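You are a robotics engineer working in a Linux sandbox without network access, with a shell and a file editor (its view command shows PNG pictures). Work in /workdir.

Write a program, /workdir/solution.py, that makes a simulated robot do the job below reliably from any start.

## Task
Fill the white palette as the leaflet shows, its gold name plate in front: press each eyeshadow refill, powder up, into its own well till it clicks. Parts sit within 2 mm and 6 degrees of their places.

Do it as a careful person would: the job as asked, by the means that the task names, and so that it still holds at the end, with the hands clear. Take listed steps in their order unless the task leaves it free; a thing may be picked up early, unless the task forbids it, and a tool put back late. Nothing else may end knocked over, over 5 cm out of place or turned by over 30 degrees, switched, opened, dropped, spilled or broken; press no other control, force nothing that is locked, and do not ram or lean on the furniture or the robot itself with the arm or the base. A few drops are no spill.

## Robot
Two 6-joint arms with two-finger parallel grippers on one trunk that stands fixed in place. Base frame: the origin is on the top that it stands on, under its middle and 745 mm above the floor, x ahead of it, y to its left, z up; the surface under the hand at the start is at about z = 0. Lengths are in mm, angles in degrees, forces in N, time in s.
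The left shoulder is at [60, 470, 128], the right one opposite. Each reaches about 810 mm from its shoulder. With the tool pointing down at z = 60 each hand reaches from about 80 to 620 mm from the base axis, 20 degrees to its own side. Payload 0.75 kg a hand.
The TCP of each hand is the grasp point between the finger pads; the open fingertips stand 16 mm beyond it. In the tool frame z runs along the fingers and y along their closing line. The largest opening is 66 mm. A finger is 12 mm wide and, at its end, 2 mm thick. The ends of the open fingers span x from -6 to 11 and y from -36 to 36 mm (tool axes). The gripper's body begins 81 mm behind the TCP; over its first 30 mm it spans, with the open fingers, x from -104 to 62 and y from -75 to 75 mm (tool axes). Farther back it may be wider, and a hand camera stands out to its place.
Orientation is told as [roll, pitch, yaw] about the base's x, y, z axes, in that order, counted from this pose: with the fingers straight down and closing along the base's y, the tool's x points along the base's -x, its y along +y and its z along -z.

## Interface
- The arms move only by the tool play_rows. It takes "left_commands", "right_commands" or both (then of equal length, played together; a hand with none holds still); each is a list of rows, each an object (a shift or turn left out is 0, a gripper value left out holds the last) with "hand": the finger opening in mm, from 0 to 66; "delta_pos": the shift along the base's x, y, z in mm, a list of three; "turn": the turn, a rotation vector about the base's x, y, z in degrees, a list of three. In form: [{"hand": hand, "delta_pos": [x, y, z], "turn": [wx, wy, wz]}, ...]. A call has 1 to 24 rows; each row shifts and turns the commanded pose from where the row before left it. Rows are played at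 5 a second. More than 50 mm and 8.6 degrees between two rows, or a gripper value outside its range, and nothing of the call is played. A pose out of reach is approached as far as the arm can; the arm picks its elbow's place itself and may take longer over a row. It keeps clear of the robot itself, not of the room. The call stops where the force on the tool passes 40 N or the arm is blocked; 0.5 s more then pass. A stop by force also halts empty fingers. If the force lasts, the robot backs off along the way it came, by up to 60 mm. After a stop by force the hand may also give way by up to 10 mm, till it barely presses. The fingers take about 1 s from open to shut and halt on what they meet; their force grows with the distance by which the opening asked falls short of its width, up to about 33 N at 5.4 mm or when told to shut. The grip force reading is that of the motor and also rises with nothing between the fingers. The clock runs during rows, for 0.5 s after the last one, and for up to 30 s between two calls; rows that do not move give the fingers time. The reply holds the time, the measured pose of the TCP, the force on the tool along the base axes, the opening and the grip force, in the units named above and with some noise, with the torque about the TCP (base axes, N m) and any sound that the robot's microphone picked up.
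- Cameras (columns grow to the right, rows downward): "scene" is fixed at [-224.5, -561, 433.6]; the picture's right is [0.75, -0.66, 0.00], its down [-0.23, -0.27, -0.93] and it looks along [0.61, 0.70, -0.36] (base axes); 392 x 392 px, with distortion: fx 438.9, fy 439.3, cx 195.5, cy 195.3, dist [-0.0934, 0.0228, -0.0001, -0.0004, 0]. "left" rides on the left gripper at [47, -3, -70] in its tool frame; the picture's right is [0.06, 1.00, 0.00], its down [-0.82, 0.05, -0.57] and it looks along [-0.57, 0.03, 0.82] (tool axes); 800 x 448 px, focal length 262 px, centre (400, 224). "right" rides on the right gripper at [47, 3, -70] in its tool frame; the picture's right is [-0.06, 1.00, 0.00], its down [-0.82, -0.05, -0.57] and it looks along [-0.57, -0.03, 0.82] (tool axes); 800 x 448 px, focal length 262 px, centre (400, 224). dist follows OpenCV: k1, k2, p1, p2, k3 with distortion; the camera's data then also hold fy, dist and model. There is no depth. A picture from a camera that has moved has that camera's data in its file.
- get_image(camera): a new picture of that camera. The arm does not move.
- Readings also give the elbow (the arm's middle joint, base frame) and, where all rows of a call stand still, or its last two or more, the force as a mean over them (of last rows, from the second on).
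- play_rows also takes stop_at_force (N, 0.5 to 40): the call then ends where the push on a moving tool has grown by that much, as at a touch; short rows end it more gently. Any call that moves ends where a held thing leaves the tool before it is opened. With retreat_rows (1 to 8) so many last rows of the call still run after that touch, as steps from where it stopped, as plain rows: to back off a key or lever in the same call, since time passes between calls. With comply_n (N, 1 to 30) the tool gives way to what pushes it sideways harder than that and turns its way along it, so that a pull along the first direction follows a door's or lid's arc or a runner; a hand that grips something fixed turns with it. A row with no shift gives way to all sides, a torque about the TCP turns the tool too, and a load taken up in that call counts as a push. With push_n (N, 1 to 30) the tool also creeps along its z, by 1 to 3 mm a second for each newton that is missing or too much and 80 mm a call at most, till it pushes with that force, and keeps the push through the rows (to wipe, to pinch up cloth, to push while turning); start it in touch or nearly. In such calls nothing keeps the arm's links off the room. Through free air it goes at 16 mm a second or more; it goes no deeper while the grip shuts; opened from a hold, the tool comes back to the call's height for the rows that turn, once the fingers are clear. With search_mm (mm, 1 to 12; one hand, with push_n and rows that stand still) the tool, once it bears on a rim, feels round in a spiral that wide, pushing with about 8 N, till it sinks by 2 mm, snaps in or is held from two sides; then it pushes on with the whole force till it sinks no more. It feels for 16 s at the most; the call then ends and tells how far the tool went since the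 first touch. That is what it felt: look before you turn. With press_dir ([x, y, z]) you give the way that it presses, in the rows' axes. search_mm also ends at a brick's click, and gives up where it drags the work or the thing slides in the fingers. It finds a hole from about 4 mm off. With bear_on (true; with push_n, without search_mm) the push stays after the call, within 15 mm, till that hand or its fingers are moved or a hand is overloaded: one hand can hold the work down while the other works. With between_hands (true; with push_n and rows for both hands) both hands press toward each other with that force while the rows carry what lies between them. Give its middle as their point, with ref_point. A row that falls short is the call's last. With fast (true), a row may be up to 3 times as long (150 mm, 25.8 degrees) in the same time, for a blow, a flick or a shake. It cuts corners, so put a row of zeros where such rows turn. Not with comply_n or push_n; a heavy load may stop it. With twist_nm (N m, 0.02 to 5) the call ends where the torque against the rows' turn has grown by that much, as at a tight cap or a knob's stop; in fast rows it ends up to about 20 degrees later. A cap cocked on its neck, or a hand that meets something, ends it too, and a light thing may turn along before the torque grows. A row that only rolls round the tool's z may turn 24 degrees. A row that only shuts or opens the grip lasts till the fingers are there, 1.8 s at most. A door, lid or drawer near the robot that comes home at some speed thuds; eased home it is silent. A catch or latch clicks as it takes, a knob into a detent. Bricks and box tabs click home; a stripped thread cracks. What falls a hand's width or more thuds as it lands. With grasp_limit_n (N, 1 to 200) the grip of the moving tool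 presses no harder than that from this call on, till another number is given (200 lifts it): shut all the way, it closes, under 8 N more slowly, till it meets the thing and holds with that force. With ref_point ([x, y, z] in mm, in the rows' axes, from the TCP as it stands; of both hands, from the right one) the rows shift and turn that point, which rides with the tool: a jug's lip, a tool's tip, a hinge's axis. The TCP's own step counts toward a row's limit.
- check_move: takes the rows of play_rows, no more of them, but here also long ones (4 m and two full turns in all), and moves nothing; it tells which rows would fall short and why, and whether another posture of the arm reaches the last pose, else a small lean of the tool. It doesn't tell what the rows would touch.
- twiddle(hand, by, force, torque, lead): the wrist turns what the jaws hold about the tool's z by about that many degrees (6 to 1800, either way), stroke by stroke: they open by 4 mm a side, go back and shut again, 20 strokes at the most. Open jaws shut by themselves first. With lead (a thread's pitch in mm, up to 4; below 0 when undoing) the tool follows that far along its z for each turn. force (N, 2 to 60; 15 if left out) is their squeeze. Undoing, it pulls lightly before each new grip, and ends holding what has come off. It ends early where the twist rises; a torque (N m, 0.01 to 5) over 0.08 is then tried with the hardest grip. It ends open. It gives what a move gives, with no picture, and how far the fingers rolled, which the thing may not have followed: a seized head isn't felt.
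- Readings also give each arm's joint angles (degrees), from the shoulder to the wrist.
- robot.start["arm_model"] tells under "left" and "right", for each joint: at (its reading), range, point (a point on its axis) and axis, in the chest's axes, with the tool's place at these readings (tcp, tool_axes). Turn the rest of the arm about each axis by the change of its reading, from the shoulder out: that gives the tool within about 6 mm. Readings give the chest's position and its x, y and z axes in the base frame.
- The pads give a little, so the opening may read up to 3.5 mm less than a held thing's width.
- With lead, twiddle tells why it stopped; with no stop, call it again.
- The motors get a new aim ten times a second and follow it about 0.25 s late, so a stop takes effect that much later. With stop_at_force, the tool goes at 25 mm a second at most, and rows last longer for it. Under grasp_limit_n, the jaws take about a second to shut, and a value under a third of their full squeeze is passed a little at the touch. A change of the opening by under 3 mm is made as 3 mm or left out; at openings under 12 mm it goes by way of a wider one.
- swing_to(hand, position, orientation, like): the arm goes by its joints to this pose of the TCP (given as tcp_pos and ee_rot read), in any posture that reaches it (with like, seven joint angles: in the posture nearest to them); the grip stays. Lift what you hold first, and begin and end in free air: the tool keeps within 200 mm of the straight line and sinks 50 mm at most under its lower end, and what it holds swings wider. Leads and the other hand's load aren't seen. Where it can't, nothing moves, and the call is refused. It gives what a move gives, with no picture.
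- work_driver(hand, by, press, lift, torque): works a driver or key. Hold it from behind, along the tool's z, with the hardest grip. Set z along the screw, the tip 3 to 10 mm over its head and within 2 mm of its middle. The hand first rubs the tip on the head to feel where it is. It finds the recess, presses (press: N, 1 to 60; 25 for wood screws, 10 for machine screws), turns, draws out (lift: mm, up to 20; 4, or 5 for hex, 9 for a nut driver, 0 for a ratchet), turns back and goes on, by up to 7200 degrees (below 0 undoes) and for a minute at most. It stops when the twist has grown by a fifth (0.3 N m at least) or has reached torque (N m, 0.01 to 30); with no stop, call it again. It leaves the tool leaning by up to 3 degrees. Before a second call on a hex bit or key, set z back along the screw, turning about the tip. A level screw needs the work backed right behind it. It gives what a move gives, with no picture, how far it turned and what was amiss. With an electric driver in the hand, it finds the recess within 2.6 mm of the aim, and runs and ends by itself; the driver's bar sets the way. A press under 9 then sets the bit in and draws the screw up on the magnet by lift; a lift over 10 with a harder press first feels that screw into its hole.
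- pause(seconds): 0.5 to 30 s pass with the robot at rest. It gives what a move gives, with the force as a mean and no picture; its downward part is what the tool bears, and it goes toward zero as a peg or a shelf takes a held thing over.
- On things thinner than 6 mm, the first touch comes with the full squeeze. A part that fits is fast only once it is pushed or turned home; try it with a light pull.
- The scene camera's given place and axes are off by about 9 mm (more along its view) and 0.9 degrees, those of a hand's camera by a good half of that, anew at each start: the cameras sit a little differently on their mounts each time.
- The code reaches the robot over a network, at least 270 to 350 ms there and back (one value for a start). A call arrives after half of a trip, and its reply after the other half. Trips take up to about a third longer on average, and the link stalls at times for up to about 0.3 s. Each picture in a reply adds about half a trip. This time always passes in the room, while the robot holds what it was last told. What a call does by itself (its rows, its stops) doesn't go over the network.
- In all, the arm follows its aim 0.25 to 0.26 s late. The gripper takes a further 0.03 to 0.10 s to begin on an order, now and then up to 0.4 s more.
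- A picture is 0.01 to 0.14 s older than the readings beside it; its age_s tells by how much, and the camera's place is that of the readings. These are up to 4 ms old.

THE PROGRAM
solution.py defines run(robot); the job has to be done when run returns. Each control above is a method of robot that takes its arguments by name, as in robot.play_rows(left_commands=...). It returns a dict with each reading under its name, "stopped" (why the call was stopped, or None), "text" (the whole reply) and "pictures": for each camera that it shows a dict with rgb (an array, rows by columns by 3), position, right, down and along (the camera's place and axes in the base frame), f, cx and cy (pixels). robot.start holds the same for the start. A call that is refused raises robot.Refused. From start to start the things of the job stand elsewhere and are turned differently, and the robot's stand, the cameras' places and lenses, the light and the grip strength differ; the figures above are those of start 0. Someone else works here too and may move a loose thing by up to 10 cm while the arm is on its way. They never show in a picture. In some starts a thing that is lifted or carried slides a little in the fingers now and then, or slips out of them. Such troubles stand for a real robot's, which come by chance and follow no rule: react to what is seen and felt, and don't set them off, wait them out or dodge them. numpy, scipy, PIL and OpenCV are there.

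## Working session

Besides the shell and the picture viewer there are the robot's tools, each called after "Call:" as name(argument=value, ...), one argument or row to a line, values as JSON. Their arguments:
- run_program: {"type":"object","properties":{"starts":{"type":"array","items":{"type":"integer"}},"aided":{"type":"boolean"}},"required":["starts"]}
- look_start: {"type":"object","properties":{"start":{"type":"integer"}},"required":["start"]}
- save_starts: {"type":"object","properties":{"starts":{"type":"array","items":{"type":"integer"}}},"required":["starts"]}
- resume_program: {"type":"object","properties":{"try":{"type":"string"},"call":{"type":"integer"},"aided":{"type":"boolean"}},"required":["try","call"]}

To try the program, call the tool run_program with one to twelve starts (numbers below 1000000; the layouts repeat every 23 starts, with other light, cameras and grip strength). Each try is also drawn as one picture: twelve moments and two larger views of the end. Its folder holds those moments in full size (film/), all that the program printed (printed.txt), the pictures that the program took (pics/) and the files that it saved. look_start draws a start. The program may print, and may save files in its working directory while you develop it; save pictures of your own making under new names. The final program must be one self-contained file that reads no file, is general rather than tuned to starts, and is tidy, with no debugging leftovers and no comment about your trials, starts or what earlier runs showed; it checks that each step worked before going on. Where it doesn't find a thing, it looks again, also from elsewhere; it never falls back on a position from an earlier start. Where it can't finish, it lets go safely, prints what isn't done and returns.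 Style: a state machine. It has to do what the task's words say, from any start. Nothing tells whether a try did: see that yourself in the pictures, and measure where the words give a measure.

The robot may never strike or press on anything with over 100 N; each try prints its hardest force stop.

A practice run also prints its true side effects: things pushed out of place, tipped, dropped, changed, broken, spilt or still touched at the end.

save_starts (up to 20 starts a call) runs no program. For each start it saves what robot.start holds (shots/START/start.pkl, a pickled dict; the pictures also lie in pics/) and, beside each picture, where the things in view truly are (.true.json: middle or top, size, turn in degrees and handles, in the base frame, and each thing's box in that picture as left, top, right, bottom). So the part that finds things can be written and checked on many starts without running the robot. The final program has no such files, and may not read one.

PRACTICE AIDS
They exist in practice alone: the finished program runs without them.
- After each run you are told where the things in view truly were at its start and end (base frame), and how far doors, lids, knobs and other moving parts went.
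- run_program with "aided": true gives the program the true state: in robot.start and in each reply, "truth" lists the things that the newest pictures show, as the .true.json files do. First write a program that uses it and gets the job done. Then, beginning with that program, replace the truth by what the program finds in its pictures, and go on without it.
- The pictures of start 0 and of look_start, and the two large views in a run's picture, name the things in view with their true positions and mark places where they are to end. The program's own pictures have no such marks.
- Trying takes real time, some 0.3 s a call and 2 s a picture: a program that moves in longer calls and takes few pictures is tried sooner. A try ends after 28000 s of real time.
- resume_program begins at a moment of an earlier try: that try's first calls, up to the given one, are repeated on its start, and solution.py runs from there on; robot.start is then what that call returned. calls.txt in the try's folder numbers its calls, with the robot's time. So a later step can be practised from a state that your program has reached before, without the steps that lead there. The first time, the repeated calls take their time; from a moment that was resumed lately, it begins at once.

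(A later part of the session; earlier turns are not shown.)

```bash
cd /workdir; wc -l src/*.py; cat src/a_base.py
```

```text
  258 src/a_base.py
  306 src/b_see.py
  256 src/c_arm.py
  519 src/d_job.py
 1339 total
"""Fills the palette with the eyeshadow refills as its leaflet shows.

Lengths are in mm, angles in degrees, poses are 4 x 4 matrices. A refill's pose is that of the
middle of its powder; the palette's is that of the middle of its top, with y away from the name plate.
"""
import itertools
from collections import Counter
from dataclasses import dataclass

import cv2
import numpy as np
from numpy.linalg import inv, norm
from scipy.ndimage import gaussian_filter1d, maximum_filter
from scipy.spatial.transform import Rotation

BOARD_TOP = 9.0
PALETTE_TOP = 25.0
PALETTE_HALF = np.array([75.0, 83.0])
WELL_HALF = 15.4
WELLS = [np.array([x, y, 0.0]) for y in (54, 8, -38) for x in (46, 0, -46)]  # in the order of the leaflet's steps
REFILL_HEIGHT = 13.0
STANDS_OUT = 6.0  # a seated refill above the palette
POWDER_HALF = 13.18
TIP = np.array([3.2, 0.0, 16.0])  # between the fingertips, in the tool frame
FINGER = np.array([[-2, 0, 16], [8.3, 0, 16], [8.3, 2, 16], [20, 21, -37], [28, 27, -47], [24, 21, -67],
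                   [1, 47, -66], [-35, 9, -68], [-20, 5, -45]])  # its outline as the hand's camera sees it
DOWN = np.diag([-1.0, 1.0, -1.0])  # the tool's axes at zero roll, pitch and yaw
SIDES = np.array([[1.0, 0, 0], [0, 1, 0], [-1, 0, 0], [0, -1, 0]])
CORNERS = SIDES + np.roll(SIDES, 1, 0)


# ---------------------------------------------------------------- geometry

def pose(R=np.eye(3), t=(0, 0, 0)):
    T = np.eye(4)
    T[:3, :3], T[:3, 3] = R, t
    return T


def turn(vector):
    return Rotation.from_rotvec(vector, degrees=True).as_matrix()


def turn_of(R):
    return Rotation.from_matrix(R).as_rotvec(degrees=True)


def yawed(angle):
    return turn([0, 0, angle])


def yaw_of(T):
    return np.degrees(np.arctan2(T[1, 0], T[0, 0]))


def tilt_of(T):
    return np.degrees(np.arccos(min(1.0, T[2, 2])))


def wrap(angle, period=360.0):
    return (angle + period / 2) % period - period / 2


def apply(T, points):
    return np.asarray(points, float) @ T[:3, :3].T + T[:3, 3]


def unit(v):
    return v / np.maximum(norm(v, axis=-1, keepdims=True), 1e-9)


def raised(T, height):
    return pose(t=[0, 0, height]) @ T


def difference(goal, T):
    """The shift and the turn that take T to goal."""
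    return np.r_[goal[:3, 3] - T[:3, 3], turn_of(goal[:3, :3] @ T[:3, :3].T)]


def grid(*spans):
    return np.stack(np.meshgrid(*spans, indexing='ij'), -1).astype(float)


def gap(T, half, points):
    """How far the points lie outside a rectangle at T, seen from above; below 0 inside it."""
    beyond = abs(apply(inv(T), points)[..., :2]) - half
    return norm(np.maximum(beyond, 0), axis=-1) + np.minimum(beyond.max(-1), 0)


def squared_up(T, yaw):
    """The pose of a square thing, counted from the side that comes nearest to that yaw."""
    return T @ pose(yawed(90 * np.round((yaw - yaw_of(T)) / 90)))


# ---------------------------------------------------------------- pictures and edges

def sample(image, uv):
    flat = np.asarray(uv, np.float32).reshape(-1, 2)
    padded = np.concatenate([flat, np.zeros((512 - len(flat) % 512, 2), np.float32)]).reshape(-1, 512, 2)
    out = cv2.remap(image, padded, None, cv2.INTER_LINEAR, borderMode=cv2.BORDER_REPLICATE)
    return out.reshape(-1, *image.shape[2:])[:len(flat)].reshape(*uv.shape[:-1], *image.shape[2:])


def blur(image, sigma):
    return cv2.GaussianBlur(image, (0, 0), sigma)


def grow(mask, by):
    return cv2.dilate(mask, np.ones((2 * by + 1, 2 * by + 1), np.uint8))


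def shade(colour, ground):
    """A colour against the neutral ground beside it: two hues and, counting less, the brightness."""
    r, g, b = np.moveaxis(np.log((colour + 8) / (ground + 8)), -1, 0)
    return np.stack([r - g, 0.7 * (g - b), 0.17 * (r + g + b)], -1)


class View:
    """A hand camera's picture. cam is the camera's pose; hidden marks what the fingers and their load cover."""

    def __init__(self, picture):
        self.image = np.asarray(picture['rgb'], np.float32)
        self.shades = 8 * shade(self.image, 128)
        self.f = picture['f']
        self.centre = np.array([picture['cx'], picture['cy']]) - 0.5
        self.size = np.array(self.image.shape[1::-1])
        axes = np.array([picture['right'], picture['down'], picture['along']]).T
        self.cam = pose(Rotation.from_matrix(axes).as_matrix(), picture['position'])
        self.hidden = np.zeros(self.image.shape[:2], np.uint8)

    def pixel(self, Q):
        return Q[..., :2] / np.maximum(Q[..., 2:], 1.0) * self.f + self.centre

    def project(self, T, points):
        """Where the points of a thing at T (camera frame) show."""
        return self.pixel(apply(T, points))

    def shows(self, uv, hidden):
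        return ((uv > 4) & (uv < self.size - 5)).all(-1) & (sample(hidden, uv) == 0)

    def hide_fingers(self, tool, opening):
        for side in (-1, 1):
            outline = self.project(tool, (FINGER + [0, opening / 2, 0]) * [1, side, 1])
            cv2.fillPoly(self.hidden, [outline.round().astype(np.int32)], 1)

    def hidden_with(self, refills, height=REFILL_HEIGHT):
        """What is hidden once refills at these poses cover their part of the picture, too."""
        mask = self.hidden.copy()
        for T in refills:
            corners = apply(T, grid((-15, 15), (-15, 15), (0, -height)).reshape(-1, 3))
            if corners[:, 2].min() > 1:
                cv2.fillConvexPoly(mask, cv2.convexHull(self.pixel(corners).round().astype(np.int32)), 1)
        return mask

    def from_above(self, image, z, step):
        """The image laid on the level plane at z: its points, its values and where it is seen."""
        points = grid(np.arange(120, 500, step), np.arange(-560, 560, step), [z])[:, :, 0]
        Q = apply(inv(self.cam), points)
        uv = self.pixel(Q)
        return points, sample(image, uv), self.shows(uv, grow(self.hidden, 3)) & (Q[..., 2] > 20)


class Edges:
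    """Points on a model's edges, each with the edge's direction and the way out of its face."""

    def __init__(self, points=(), along=(), out=()):
        self.points, self.along, self.out = (np.array(a, float).reshape(-1, 3) for a in (points, along, out))

    def __len__(self):
        return len(self.points)

    def __getitem__(self, k):
        return Edges(self.points[k], self.along[k], self.out[k])

    def __add__(self, other):
        return Edges(np.r_[self.points, other.points], np.r_[self.along, other.along], np.r_[self.out, other.out])

    def frame(self, view, T):
        """Each point's pixel, with the edge's tangent and outward normal in the picture."""
        uv = view.project(T, self.points)
        t = unit(view.project(T, self.points + 0.1 * self.along) - uv)
        n = np.c_[t[:, 1], -t[:, 0]]
        return uv, t, n * np.sign(np.sum(n * (view.project(T, self.points + 0.1 * self.out) - uv), 1))[:, None]


def line(a, b, out, step):
    a, b = np.array(a, float), np.array(b, float)
    count = int(norm(b - a) / step) + 1
    return Edges(np.linspace(a, b, count), [unit(b - a)] * count, [out] * count)


def rectangle(centre, half, step, trim, sign=1):
    edges, half = Edges(), np.r_[half, 0]
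    for d, e in zip(SIDES, np.roll(SIDES, -1, 0)):
        middle, span = centre + d * half, e * (half - trim)
        edges += line(middle - span, middle + span, sign * d, step)
    return edges


def find_edges(view, image, edges, T, reach, least, first=False):
    """Seeks each edge along its normal: a fall in a grey image, any change in a colour image.

    Takes the strongest one nearby or, with first, the innermost clear one. Returns pixels, normals and success.
    """
    uv, t, n = edges.frame(view, T)
    s = np.arange(-reach - 3, reach + 3.01, 0.5)
    across = uv[:, None] + n[:, None] * s[:, None]
    profile = np.mean([sample(image, across + t[:, None] * k) for k in range(-2, 3)], 0)
    slope = 2 * gaussian_filter1d(profile, 1.4, axis=1, order=1)
    slope = norm(slope, axis=2) if slope.ndim == 3 else -slope
    peaks = slope * ((slope >= np.roll(slope, 1, 1)) & (slope > np.roll(slope, -1, 1)) & (slope > least) & (abs(s) <= reach))
    if first:
        k = (peaks > 0.4 * peaks.max(1, keepdims=True)).argmax(1)
    else:
        k = (peaks * np.exp(-0.5 * (s / reach) ** 2)).argmax(1)
    a, b, c = (slope[np.arange(len(k)), k + d] for d in (-1, 0, 1))
    offset = s[k] + np.clip(0.25 * (a - c) / np.minimum(a - 2 * b + c, -1e-9), -0.5, 0.5)
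    return uv + n * offset[:, None], n, peaks.max(1) > 0


def fit_pose(view, T, points, seen, normals, scale, prior, slack):
    """Robust least squares for a thing's pose in the camera; slack is how far it may lie from prior."""
    hold = 0.25 / np.r_[slack[:3], np.radians(slack[3:])] ** 2
    for _ in range(5):
        Q = apply(T, points)
        miss = np.sum((view.pixel(Q) - seen) * normals, 1)
        d = (np.c_[normals, -np.sum(normals * Q[:, :2], 1) / Q[:, 2]] * view.f / Q[:, 2:]) @ T[:3, :3]
        J = np.c_[d, np.cross(points, d)]
        weight = 1 / (1 + (miss / scale) ** 2) ** 2
        off = inv(prior) @ T
        pull = hold * np.r_[off[:3, 3], np.radians(turn_of(off[:3, :3]))]
        step = -np.linalg.solve(J.T @ (J * weight[:, None]) + np.diag(hold), J.T @ (weight * miss) + pull)
        T = T @ pose(turn(np.degrees(step[3:])), step[:3])
    return T, abs(np.sum((view.project(T, points) - seen) * normals, 1))


# ---------------------------------------------------------------- finding the fingers

def find_fingers(view, nominal, opening):
    """The tool's pose in its camera, from the outline of the open fingertips, and the share of it that fits."""
    edges = Edges()
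    for s in (-1, 1):
        y = s * opening / 2
        edges += line([0.3, y, 16], [6.2, y, 16], [0, s, 0], 0.8)
        edges += line([-1.88, y, 14.5], [-4.0, y, 2], [0, s, 0], 1.1)
        edges += line([8.6, y + s * 1.8, 14.5], [10.9, y + s * 1.8, 8], [-1, 0, 0], 0.8)
    image = view.image.max(2)
    smooth = np.minimum(blur(image, 1.5), np.median(image[:image.shape[0] // 2]))
    shifts = grid(*[np.arange(-25, 25.1, 1.25)] * 3).reshape(-1, 3)
    n = edges[::2].frame(view, nominal)[2]
    uv = view.project(nominal, edges[::2].points + shifts[:, None])
    score = (sample(smooth, uv - 2.5 * n) + sample(smooth, uv - 7 * n) - 2 * sample(smooth, uv + 2.5 * n)).mean(1)
    T = nominal @ pose(t=shifts[score.argmax()])
    for reach in (4, 3, 2):
        seen, n, ok = find_edges(view, image, edges, T, reach, 1.5)
        T, miss = fit_pose(view, T, edges.points[ok], seen[ok], n[ok], 0.8, nominal, [20, 20, 20, 0.5, 0.1, 0.5])
    return T, np.sum(miss < 0.8) / len(edges)
```

```bash
cd /workdir; cat src/b_see.py
```

```text
# ---------------------------------------------------------------- colours and the leaflet

PLATE = grid(np.arange(-50, 51, 5), (-73, -66), [0]).reshape(-1, 3)


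def unlikeness(seen, wanted):
    """Under 1 where two shades may be the same powder."""
    play = 0.11 + 0.15 * norm(wanted[..., :2], axis=-1)
    return np.hypot(norm((seen - wanted)[..., :2], axis=-1) / play, (seen - wanted)[..., 2] / 0.25)


def is_gold(tint):
    return tint[1] > 0.2 and 0 < tint[0] < tint[1]


def printed_squares(view):
    """The middles of the small, solid patches that are darker than what is around them."""
    dark = blur(view.image.min(2), 0.6)
    ink = dark < 0.7 * cv2.morphologyEx(dark, cv2.MORPH_CLOSE, np.ones((31, 31), np.uint8))
    ink = cv2.morphologyEx(ink.astype(np.uint8), cv2.MORPH_OPEN, np.ones((5, 5), np.uint8))
    _, _, stats, middles = cv2.connectedComponentsWithStats(ink, connectivity=4)
    width, height, area = stats[:, 2:].T
    return middles[(area > 50) & (area < 1000) & (area > 0.45 * np.maximum(width, height) ** 2)]


def read_leaflet(view):
    """The shade for each well, from the leaflet's picture of the full palette, or None."""
    wells = np.array(WELLS)[:, :2]
    patch = grid(*[np.arange(-6, 7, 3)] * 2).reshape(-1, 2)
    between = grid((-23, 23), (31, -15)).reshape(-1, 1, 2) + patch / 3
    squares = printed_squares(view)
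    best, clearest = None, 0.15
    for middle in squares:
        for x, y in itertools.permutations(sorted(squares - middle, key=norm)[1:7], 2):
            if x[1] * y[0] - x[0] * y[1] < 0.8 * norm(x) * norm(y) or not 0.6 < norm(x) / norm(y) < 1.7:
                continue
            misses = norm((middle + (wells - wells[4]) / 46 @ [x, y])[:, None] - squares, axis=2)
            hit = misses.min(1) < 0.25 * norm(x)
            H = cv2.findHomography(wells[hit], squares[misses.argmin(1)[hit]])[0] if hit.sum() >= 7 else None
            if H is None:
                continue
            uv = [cv2.perspectiveTransform(points, H) for points in (wells[:, None] + patch, between, PLATE[None, :, :2])]
            if not all(view.shows(points, view.hidden).all() for points in uv):
                continue
            colours, paper, plate = (np.median(sample(view.image, points), 1) for points in uv)
            shades = shade(colours, paper.mean(0))
            apart = np.sort(norm(shades[:, None] - shades, axis=2), 1)[:, 1].min()
            if is_gold(shade(plate[0], paper.mean(0))) and apart > clearest:
                best, clearest = shades, apart
    return best


# ---------------------------------------------------------------- finding the palette

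OUTLINE = rectangle(np.zeros(3), PALETTE_HALF, 4, 12)
PLATE_RIM = rectangle(np.array([0, -69.5, 0.1]), (60, 7.5), 3, 2, -1)


def well_rims(wells):
    return sum((rectangle(WELLS[k], (WELL_HALF, WELL_HALF), 2.5, 2.5, -1) for k in wells), Edges())


def fit_palette(view, T, filled, empty, reaches, slack):
    """Refines the palette's pose in the camera.

    Returns it, how many more edge points fit than miss, and the share that fits in the worse of its two directions.
    """
    prior, grey = T, view.image.min(2)
    white = OUTLINE + well_rims(empty)
    facing = np.sum((inv(T)[:3, 3] - OUTLINE.points) * OUTLINE.out, 1) > 0
    white.points[:len(OUTLINE), 2] -= facing * (PALETTE_TOP - BOARD_TOP)  # a side that faces the camera ends at its foot
    tinted = sum((rectangle(WELLS[k] + [0, 0, STANDS_OUT], (POWDER_HALF, POWDER_HALF), 4, 3) for k in filled), PLATE_RIM)
    edges = white + tinted
    for reach in reaches:
        hidden = view.hidden_with([T @ pose(t=WELLS[k] + [0, 0, STANDS_OUT + 1]) for k in filled], STANDS_OUT + 1)
        found = find_edges(view, grey, white, T, reach, 1.5), find_edges(view, view.shades, tinted, T, reach, 0.12, True)
        seen, n, ok = (np.concatenate(a) for a in zip(*found))
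        visible = np.r_[view.shows(view.project(T, white.points), grow(hidden, 4)),
                        view.shows(view.project(T, tinted.points), grow(view.hidden, 4))] & (apply(T, edges.points)[:, 2] > 20)
        ok &= visible
        T, miss = fit_pose(view, T, edges.points[ok], seen[ok], n[ok], max(0.7, reach / 2.5), prior, slack)
    good = np.zeros(len(edges), bool)
    good[ok] = miss < 1.0
    ways = abs(edges.out[:, :2]).T > 0.5
    return T, 2 * good.sum() - visible.sum(), min(good[way].sum() / max(30, visible[way].sum()) for way in ways)


def palette_guesses(view, empty, near=None, step=2.0):
    """The likeliest poses of the palette, near a given one or anywhere, by its edges in the view from above."""
    points, flat, seen = view.from_above(np.log(view.image.min(2) + 20), PALETTE_TOP, step)
    slope = np.dstack(np.gradient(blur(flat, 1.0)))
    slope = blur(slope * seen[..., None] / (norm(slope, axis=2, keepdims=True) + 0.04), 1.0)
    edges = OUTLINE + OUTLINE + PLATE_RIM + well_rims(empty)
    half = int(115 / step)
    slope = cv2.copyMakeBorder(slope, half, half, half, half, cv2.BORDER_CONSTANT)
    allowed = True if near is None else norm(points - near[:3, 3], axis=2) < 25
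    found = []
    for yaw in np.arange(0, 360, 6) if near is None else yaw_of(near) + np.arange(-9, 10, 3):
        R = yawed(yaw)
        template = np.zeros((2 * half + 1, 2 * half + 1, 2), np.float32)
        cells = ((edges.points @ R.T)[:, :2] / step).round().astype(int) + half
        np.add.at(template, tuple(cells.T), -(edges.out @ R.T)[:, :2])
        score = cv2.matchTemplate(slope, template, cv2.TM_CCORR) * allowed
        found.append((score.max(), pose(R, points[np.unravel_index(score.argmax(), score.shape)])))
    scores = np.array([score for score, _ in found])
    best = np.flatnonzero(scores == maximum_filter(scores, 7, mode='wrap'))
    return [found[k][1] for k in sorted(best, key=lambda k: -scores[k])[:6]]


def shows_plate(view, T):
    """Whether the name plate is in view, and gold, where a palette at T has it."""
    plate, white = (view.project(T, PLATE * [1, y, 1] + [0, shift, 0]) for y, shift in ((1, 0), (0, -58)))
    seen = view.shows(plate, view.hidden)
    return seen.sum() >= 10 and is_gold(shade(*(np.median(sample(view.image, uv[seen]), 0) for uv in (plate, white))))


def find_palette(view, filled, empty, guess=None):
    """The palette's pose in the camera, or None. Seeks it at the guess (base frame), near it, then everywhere."""
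    def fits(guesses, reaches=(8, 6, 4, 3, 2, 2), slack=(30, 30, 20, 5, 5, 10)):
        return [fit_palette(view, inv(view.cam) @ G, filled, empty, reaches, slack) for G in guesses]

    def right_way_round(T):
        return guess is not None and abs(wrap(yaw_of(view.cam @ T) - yaw_of(guess))) < 35 or shows_plate(view, T)

    searches = [lambda: fits(palette_guesses(view, empty))]
    if guess is not None:
        searches[:0] = [lambda: fits([guess], (10, 7, 5, 3, 2), (10, 10, 3, 1, 1, 5)),
                        lambda: fits(palette_guesses(view, empty, guess))]
    found = []
    for search in searches:
        found += [(T, score, share) for T, score, share in search() if tilt_of(view.cam @ T) < 10 and right_way_round(T)]
        T, score, share = max(found, key=lambda fit: fit[1], default=(None, 0, 0))
        if score > 95 and share > 0.8:
            break
    return T if score > 95 and share > 0.66 else None


# ---------------------------------------------------------------- finding the refills

FLAT = [5, 5, 0.3, 0.2, 0.2, 5]  # the slack of a fit where the refill lies flat
CLOSE_BY = [5, 5, 2, 0.2, 0.2, 5]  # the same, where it is near enough for its size to tell its distance
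ANYHOW = [5, 5, 3, 4, 4, 5]


def refill_edges(T):
    """The powder's outline, and the body's outline as the camera sees it from where it is."""
    eye, body = inv(T)[:3, 3], Edges()
    for d, e in zip(SIDES, np.roll(SIDES, -1, 0)):
        if eye @ d > 24:
            foot = 14.75 * d - [0, 0, 12.5]
            body += line(foot - 12.5 * e, foot + 12.5 * e, d, 1.2)
        if (eye @ d > 15) != (eye @ e > 15):
            corner = 14.8 * (d + e)
            body += line(corner - [0, 0, 3.5], corner - [0, 0, 11.5], e if eye @ d > 15 else d, 1.0)
    return rectangle(np.zeros(3), (POWDER_HALF, POWDER_HALF), 1.2, 1.5), body


def search_refill(view, guesses, radius):
    """Slides each guess (camera frame) in its own plane to where a plain square shows best. The best come first."""
    scale = view.f / guesses[0][2, 3]
    gx, gy = (cv2.Sobel(blur(view.shades, 0.8), -1, *d) / 8 for d in ((1, 0), (0, 1)))
    tensor = blur(np.dstack([(gx * gx).sum(2), (gx * gy).sum(2), (gy * gy).sum(2)]), max(0.6, 0.4 * scale))
    span = np.arange(-radius, radius + 0.1, 0.75)
    shifts = grid(span, span, [0]).reshape(-1, 3)
    rim = rectangle(np.zeros(3), (13.7, 13.7), 4, 2)
    inner = rim.points * (1 - max(2.0, 3.5 / scale) / 13.7)
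    found = []
    for T in guesses:
        n = rim.frame(view, T)[2]
        across = np.c_[n[:, 0] ** 2, 2 * n[:, 0] * n[:, 1], n[:, 1] ** 2]
        edge, plain = (abs((sample(tensor, view.project(T, P + shifts[:, None])) * across).sum(2)) ** 0.25
                       for P in (rim.points, inner))
        sides = (edge - plain).reshape(len(shifts), 4, -1).mean(2)
        score = sides.mean(1) + sides.min(1)
        found.append((score.max(), T @ pose(t=shifts[score.argmax()])))
    return sorted(found, key=lambda f: -f[0])


def fit_refill(view, T, slack, whole):
    """Refines a refill's pose in the camera, by its powder or its whole outline. Also tells how much of each side fits."""
    prior = T
    for reach in np.maximum(2, np.round(np.array([3, 2.5, 2, 1.6]) * view.f / T[2, 3]) / 2):
        powder, body = refill_edges(T)
        parts = [(powder, True)] + [(body, False)] * (whole and len(body) > 0)
        points = np.vstack([edges.points for edges, _ in parts])
        found = [find_edges(view, view.shades, edges, T, reach, 0.12, first) for edges, first in parts]
        seen, n, ok = (np.concatenate(a) for a in zip(*found))
        T, miss = fit_pose(view, T, points[ok], seen[ok], n[ok], max(0.8, reach / 2.5), prior, slack)
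    good = np.zeros(len(points))
    good[ok] = miss < max(1.0, 0.5 * view.f / T[2, 3])
    return T, good[:len(powder)].reshape(4, -1).mean(1)


def measure_refill(view, guesses, radius, slack, whole=True):
    """The pose of the refill near the guesses (all in the base frame), and how clearly it shows."""
    found = search_refill(view, [inv(view.cam) @ G for G in guesses], radius)[:max(3, len(guesses) // 3)][:6]
    fits = [fit_refill(view, T, slack, whole) for _, T in found]
    T, sides = max(fits, key=lambda fit: fit[1].mean() + fit[1].min())
    return view.cam @ T, sides.mean() * search_refill(view, [T], 1.5)[0][0]


class Hold:
    """How a refill's rim looked when the fingers shut on it. Later pictures tell by that how it has slid."""
    RIM = rectangle(np.zeros(3), (13.7, 13.7), 2.5, 2)
    ACROSS = RIM.points[:, None] + RIM.out[:, None] * np.arange(-1.8, 1.9, 0.45)[:, None]
    SHIFTS = grid(np.arange(-7, 7.1, 0.5), [0], np.arange(-7.5, 3.1, 0.75)).reshape(-1, 3)

    def __init__(self, view, T):
        self.first = self.latest = T  # in the camera frame
        self.pattern = self.profiles(view, T, self.ACROSS)

    @staticmethod
    def profiles(view, T, points):
        hues = blur(view.shades, 0.8) * np.float32([1, 1, 0.3])  # in these, shadows hardly show
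        change = np.diff(sample(hues, view.project(T, points)), axis=-2)
        return change / (norm(change, axis=(-2, -1), keepdims=True) + 0.08)

    def likeness(self, view, T, shifts):
        return (self.profiles(view, T, self.ACROSS + shifts[:, None, None]) * self.pattern).sum((2, 3)).mean(1)

    def follow(self, view):
        """The refill's pose in the camera now, or None if it does not show."""
        found = [(self.likeness(view, self.latest, np.zeros((1, 3)))[0] + 0.06, self.latest)]
        for pitch in range(-21, 22, 3):
            T = self.first @ pose(turn([0, pitch, 0]))
            likeness = self.likeness(view, T, self.SHIFTS)
            found.append((likeness.max(), T @ pose(t=self.SHIFTS[likeness.argmax()])))
        likeness, T = max(found, key=lambda f: f[0])
        if likeness < 0.3:
            return None
        self.latest = T
        return T


def turned_a_little(T):
    return [T @ pose(yawed(angle), [0, 0, z]) for angle in (0, -3, 3, -7, 7) for z in (0, -3, 3)]


def powder_colours(view, T):
    return sample(view.image, view.project(inv(view.cam) @ T, grid(*[np.arange(-9, 10, 3)] * 2, [0]).reshape(-1, 3)))


@dataclass
class Sighting:
    """A refill as it was seen. flat tells that it lies flat on the board."""
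    pose: np.ndarray
    shade: np.ndarray
    clearness: float
    flat: bool


class Overview:
    """A picture laid on the plane of the refills' powder, in which they stand out from the board by their shade."""
    CLEAR = 0.22

    def __init__(self, view, palette):
        self.view, self.palette = view, palette
        self.points, self.flat, self.seen = view.from_above(view.image, BOARD_TOP + REFILL_HEIGHT, 2.0)
        self.seen &= norm(self.points - view.cam[:3, 3], axis=2) < 420
        self.bare = self.seen & (gap(palette, PALETTE_HALF, self.points) > 8)

    def ground(self, point):
        """The board's colour around the point."""
        near = np.argsort(norm(self.points[self.bare] - point, axis=1))[:2500]
        return np.median(self.flat[self.bare][near], 0)

    def patches(self):
        """The middles of the patches that are as large as a refill and tinted or black."""
        if self.bare.sum() < 500:
            return []
        shades = shade(blur(self.flat, 1.0), self.ground(self.points[self.seen].mean(0)))
        standing_out = np.maximum(norm(shades[..., :2], axis=2), -0.4 * shades[..., 2]) * self.seen
        standing_out = blur(cv2.erode(standing_out, np.ones((9, 9), np.uint8)), 1.5)
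        peaks = (standing_out == maximum_filter(standing_out, 15)) & (standing_out > 0.07)
        return self.points[peaks][np.argsort(-standing_out[peaks])[:14]]

    def sighting(self, point, heights, tilts):
        """The refill that the camera sees toward the point, with its powder at one of the heights, or None."""
        eye = self.view.cam[:3, 3]
        places = [eye + (point - eye) * (eye[2] - z) / (eye[2] - point[2]) for z in heights]
        guesses = [pose(yawed(yaw) @ turn(tilt), place) for place in places for tilt in tilts for yaw in range(0, 90, 10)]
        flat = len(guesses) == 9
        T, clearness = measure_refill(self.view, guesses, 9, FLAT if flat else ANYHOW, whole=flat)
        shades = shade(powder_colours(self.view, T), self.ground(point))
        tint = np.median(shades, 0)
        even = np.percentile(norm(shades - tint, axis=1), 80) < 0.1 + 0.1 * norm(tint)
        in_view = self.view.shows(self.view.project(inv(self.view.cam) @ T, 15 * CORNERS), self.view.hidden).all()
        if clearness > self.CLEAR and even and in_view and (norm(tint[:2]) > 0.09 or tint[2] < -0.25):
            return Sighting(T, tint, clearness, flat)
        return None

    def on_board(self):
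        """The refills that lie flat on the board."""
        found = [self.sighting(point, [BOARD_TOP + REFILL_HEIGHT], [np.zeros(3)])
                 for point in self.patches() if gap(self.palette, PALETTE_HALF, point) > 5]
        return [s for s in found if s and gap(self.palette, PALETTE_HALF, apply(s.pose, 13 * CORNERS)).min() > 0]

    def astray(self, wanted):
        """The refills of that shade that lie in a well, on the palette or against something."""
        tilts = [np.zeros(3), *(15 * SIDES), *(32 * SIDES)]
        places = [(point, pose(t=point)) for point in self.patches()]
        found = [self.sighting(point, (26, 32, 38), tilts) for point, T in places
                 if unlikeness(shade(np.median(powder_colours(self.view, T), 0), self.ground(point)), wanted) < 1.3]
        return [s for s in found if s]
```

```bash
cd /workdir; cat src/c_arm.py
```

```text
# ---------------------------------------------------------------- the arms

TRAVEL_HEIGHT = 60.0  # of the fingertips


class Trouble(Exception):
    """A step did not go as it should."""


def hand_at(point, heading=0.0, lean=0.0):
    """The tool's pose with its fingertips at the point, leaning toward its camera's side."""
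    R = yawed(heading) @ turn([0, -lean, 0]) @ DOWN
    return pose(R, np.asarray(point, float) - R @ TIP)


def heading_of(hand):
    return yaw_of(hand @ pose(DOWN))


def at_least(hand, height):
    """The hand's pose, raised as far as it takes to have the fingertips at that height."""
    return raised(hand, max(0.0, height - apply(hand, TIP)[2]))


def eased(path):
    """The same path with steps that grow shorter toward its end, so that the arm does not swing past it."""
    left = np.cumsum(np.minimum(1, 0.2 * np.arange(len(path) + 4)))
    left = left[:np.searchsorted(left, len(path) - 1 - 1e-6) + 1]
    at = (len(path) - 1) * (1 - left[::-1] / left[-1])
    return np.transpose([np.interp(at, np.arange(len(path)), joint) for joint in path.T])


class Kinematics:
    JOINTS = [0, 1, 3, 4, 5, 6]  # the third of the seven readings is fixed

    def __init__(self, start, side):
        model = {key: np.array(value) for key, value in start['arm_model'][side].items()}
        chest = pose(np.array(start['chest axes']).T, start['chest position'])
        self.at = model['at'][self.JOINTS]
        self.limits = model['range'][self.JOINTS]
        self.points = apply(chest, model['point'][self.JOINTS])
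        self.axes = unit(model['axis'][self.JOINTS]) @ chest[:3, :3].T
        self.tool = chest @ pose(Rotation.from_matrix(model['tool_axes'].T).as_matrix(), model['tcp'])

    def forward(self, q):
        """The tool's pose and its Jacobian."""
        T, axes, points = np.eye(4), [], []
        for axis, point, R in zip(self.axes, self.points, turn(self.axes * (q - self.at)[:, None])):
            axes.append(T[:3, :3] @ axis)
            points.append(apply(T, point))
            T = T @ pose(R, point - R @ point)
        T = T @ self.tool
        return T, np.vstack([np.radians(np.cross(axes, T[:3, 3] - points)).T, np.transpose(axes)])

    def inverse(self, goal, q):
        """The joint angles near q that reach the goal, or None."""
        q = np.array(q, float)
        for _ in range(20):
            T, J = self.forward(q)
            error = difference(goal, T)
            if abs(error).max() < 2e-3:
                return q
            step = np.linalg.solve(J.T @ J + 1e-4 * np.eye(6), J.T @ error)
            q += step * min(1, 20 / abs(step).max())
        return None


class Arm:
    """One arm with its camera. Poses in and out are true ones: the readings as corrected by what the camera saw.

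    Friction lets each joint trail its aim, so every move aims that far beyond its goal.
    """
    FRICTION = np.array([0.18, 0.45, 0.4, 0.18, 0.29, 0.22])
    LOAD_FRICTION, SAG = 0.00165, 0.0037  # of the shoulder, for each mm of reach

    def __init__(self, robot, side, sounds):
        self.robot, self.side, self.sounds = robot, side, sounds
        self.sign = 1 if side == 'left' else -1
        self.model = Kinematics(robot.start, side)
        self.shoulder = self.model.points[1]
        self.twist, self.shift = np.eye(3), np.zeros(3)
        self.take(robot.start)
        self.aim = self.aim_for(self.q)
        self.shut = False
        self.nominal = inv(View(robot.start['pictures'][side]).cam) @ self.read
        self.tool, self.tool_fit = self.nominal, 0.0  # the tool in its camera, and how well the fingers showed it

    # ---- readings and pictures

    def take(self, reply):
        read = {key[len(self.side) + 1:]: value for key, value in reply.items() if key.startswith(self.side)}
        self.read = pose(Rotation.from_euler('xyz', read['ee_rot'], degrees=True).as_matrix() @ DOWN, read['tcp_pos'])
        angles = np.array(read['joint angles'])[Kinematics.JOINTS]
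        self.q = self.model.inverse(self.read, angles)
        if self.q is None:
            self.q = angles
        self.opening = read['opening']
        self.listen(reply)

    def listen(self, reply):
        self.sounds += [text for text in reply.get('text', '').splitlines() if text.startswith('heard')]

    def corrected(self, read):
        return pose(self.twist @ read[:3, :3], read[:3, 3] + self.shift)

    def as_read(self, T):
        return pose(self.twist.T @ T[:3, :3], T[:3, 3] - self.shift)

    @property
    def now(self):
        return self.corrected(self.read)

    def look(self):
        reply = self.robot.get_image(camera=self.side)
        self.listen(reply)
        return self.view_of(reply)

    def view_of(self, reply):
        view = View(reply['pictures'][self.side])
        if self.tool_fit < 0.8 and self.opening > 60:
            self.tool, self.tool_fit = max(find_fingers(view, self.nominal, self.opening),
                                           (self.tool, self.tool_fit), key=lambda fit: fit[1])
        view.hide_fingers(self.tool, self.opening)
        return self.place(view)

    def place(self, view):
        view.cam = self.now @ inv(self.tool)
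        return view

    def level(self, view, palette):
        """Corrects tilt and height by the palette (camera frame), which lies flat. Returns its pose."""
        self.twist = turn(np.degrees(np.cross((view.cam @ palette)[:3, 2], [0, 0, 1]))) @ self.twist
        self.shift[2] += PALETTE_TOP - (self.place(view).cam @ palette)[2, 3]
        return self.place(view).cam @ palette

    # ---- reach

    def bearing(self, T):
        """The direction from the shoulder to the pose."""
        x, y, _ = T[:3, 3] - self.shoulder
        return np.degrees(np.arctan2(y, x))

    def roll(self, hand):
        return wrap(heading_of(hand) - self.bearing(hand))

    def solve(self, goal, q):
        """The joint angles for a pose that is within reach, or None."""
        q = self.model.inverse(self.as_read(goal), q)
        if q is None or q[2] < 8 or (q < self.model.limits[:, 0] + 3).any() or (q > self.model.limits[:, 1] - 3).any():
            return None
        return q

    def strain(self, *goals):
        """How awkward the worst of the poses is; infinite for a nearly straight arm or a wound-up wrist."""
        worst = 0.0
        for goal in goals:
            seed = [-self.sign * self.bearing(goal), 30, 50, 0, 100, self.sign * self.roll(goal)]
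            q = self.solve(goal, seed) if abs(seed[5]) < 140 else None
            if q is None or q[2] < 26:
                return np.inf
            worst = max(worst, max(0, 48 - q[2]) / 15 + (q[5] / 110) ** 2)
        return worst

    def path(self, goals, step):
        """The joint angles on the way through the goals. The way arcs round the shoulder, so it stays within reach."""
        T, path = self.now, [self.q]
        for goal in goals:
            swing = self.bearing(goal) - self.bearing(T)
            spin = swing + self.roll(goal) - self.roll(T)
            rest = turn_of(yawed(-spin) @ goal[:3, :3] @ T[:3, :3].T)
            a, b = T[:3, 3] - self.shoulder, yawed(-swing) @ (goal[:3, 3] - self.shoulder)
            count = 1 + int(max(norm(goal[:3, 3] - T[:3, 3]) / step, (abs(spin) / 1.5 + norm(rest)) / min(3.8, step / 2)))
            for part in np.arange(1, count + 1) / count:
                point = self.shoulder + yawed(swing * part) @ (a + (b - a) * part)
                path.append(self.solve(pose(yawed(spin * part) @ turn(rest * part) @ T[:3, :3], point), path[-1]))
                if path[-1] is None:
                    raise Trouble(f'the {self.side} arm cannot reach {goal[:3, 3].round()}')
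            T = goal

    # ---- moves

    def aim_for(self, q, ways=0):
        """What the joints must aim at to be at q while each turns that way (from -1 to 1)."""
        load = np.eye(6)[1] * norm((self.model.forward(q)[0][:3, 3] - self.shoulder)[:2])
        return q + ways * (self.FRICTION + self.LOAD_FRICTION * load) - self.SAG * load

    def play(self, rows):
        for k in range(0, len(rows), 24):
            try:
                reply = self.robot.play_rows(**{self.side + '_commands': rows[k:k + 24]})
            except self.robot.Refused as refusal:
                self.aim = self.aim_for(self.q)
                raise Trouble(f'a move was refused: {refusal}')
            self.take(reply)
            if reply['stopped'] or 'now the measured one' in reply['text']:
                self.aim = self.aim_for(self.q)
                raise Trouble(f"the {self.side} arm stopped: {reply['stopped'] or 'it fell short'}")

    def rows_to(self, aims):
        """The rows that lead the joints' aims through these, each within a row's limits."""
        poses, rows = [self.model.forward(aim)[0] for aim in (self.aim, *aims)], []
        for a, b in zip(poses, poses[1:]):
            step = difference(b, a)
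            count = 1 + int(max(norm(step[:3]) / 45, norm(step[3:]) / 8))
            rows += [{'delta_pos': (step[:3] / count).tolist(), 'turn': (step[3:] / count).tolist()}] * count
        return rows

    def move(self, *goals, step=22.0, opening=None, down=False):
        """Moves through the goals. With down, the hand is meant to bear on something and the shoulder keeps leaning."""
        path = self.path(goals, step)
        ways = np.clip(np.diff(path, axis=0) / 0.15, -1, 1)
        if down:
            ways[:, 1] = 1
        aims = np.array([self.aim_for(q, way) for q, way in zip(path, np.r_[ways[:1], ways])])
        if step > 3:
            aims = eased(aims)
        rows = self.rows_to(aims)
        if opening is not None:
            rows[0], self.shut = {**rows[0], 'hand': float(opening)}, False
        self.aim = aims[-1]
        self.play(rows)
        if not down:  # where the joints came to rest tells what they aim at
            slid = (self.q - path[0]) * ways[-1] > 0.15
            stuck = np.clip(self.aim, self.aim_for(self.q, -1), self.aim_for(self.q, 1))
            self.aim = np.where(slid, self.aim_for(self.q, ways[-1]), stuck)

    def grip(self, opening):
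        self.shut = opening == 0
        self.play([{'hand': float(opening)}, {}, {}])

    def rise(self, height=TRAVEL_HEIGHT):
        """Lifts the fingertips to that height; a stretched arm draws back as it does."""
        lift = height - apply(self.now, TIP)[2]
        if lift > 8:
            goal = raised(self.now, lift)
            q = self.solve(goal, self.q)
            if q is None or q[2] < 20:
                goal[:3, 3] += 0.6 * lift * unit((self.shoulder - goal[:3, 3]) * [1, 1, 0])
            self.move(goal, step=10)

    def travel(self, goal, opening=None):
        """Goes to the goal above all that lies on the board."""
        way = [goal]
        if norm(difference(goal, self.now)[[0, 1, 5]]) > 25:
            self.rise()
            way = [at_least(goal, TRAVEL_HEIGHT)] + way * int(apply(goal, TIP)[2] < TRAVEL_HEIGHT)
        self.move(*way, step=28, opening=opening)

    def park(self):
        """Goes up and out to its own side."""
        goal = hand_at(self.shoulder * [1, 1, 0] + [240, -20 * self.sign, 170])
        if norm(goal[:3, 3] - self.now[:3, 3]) > 60:
            self.travel(goal)
```

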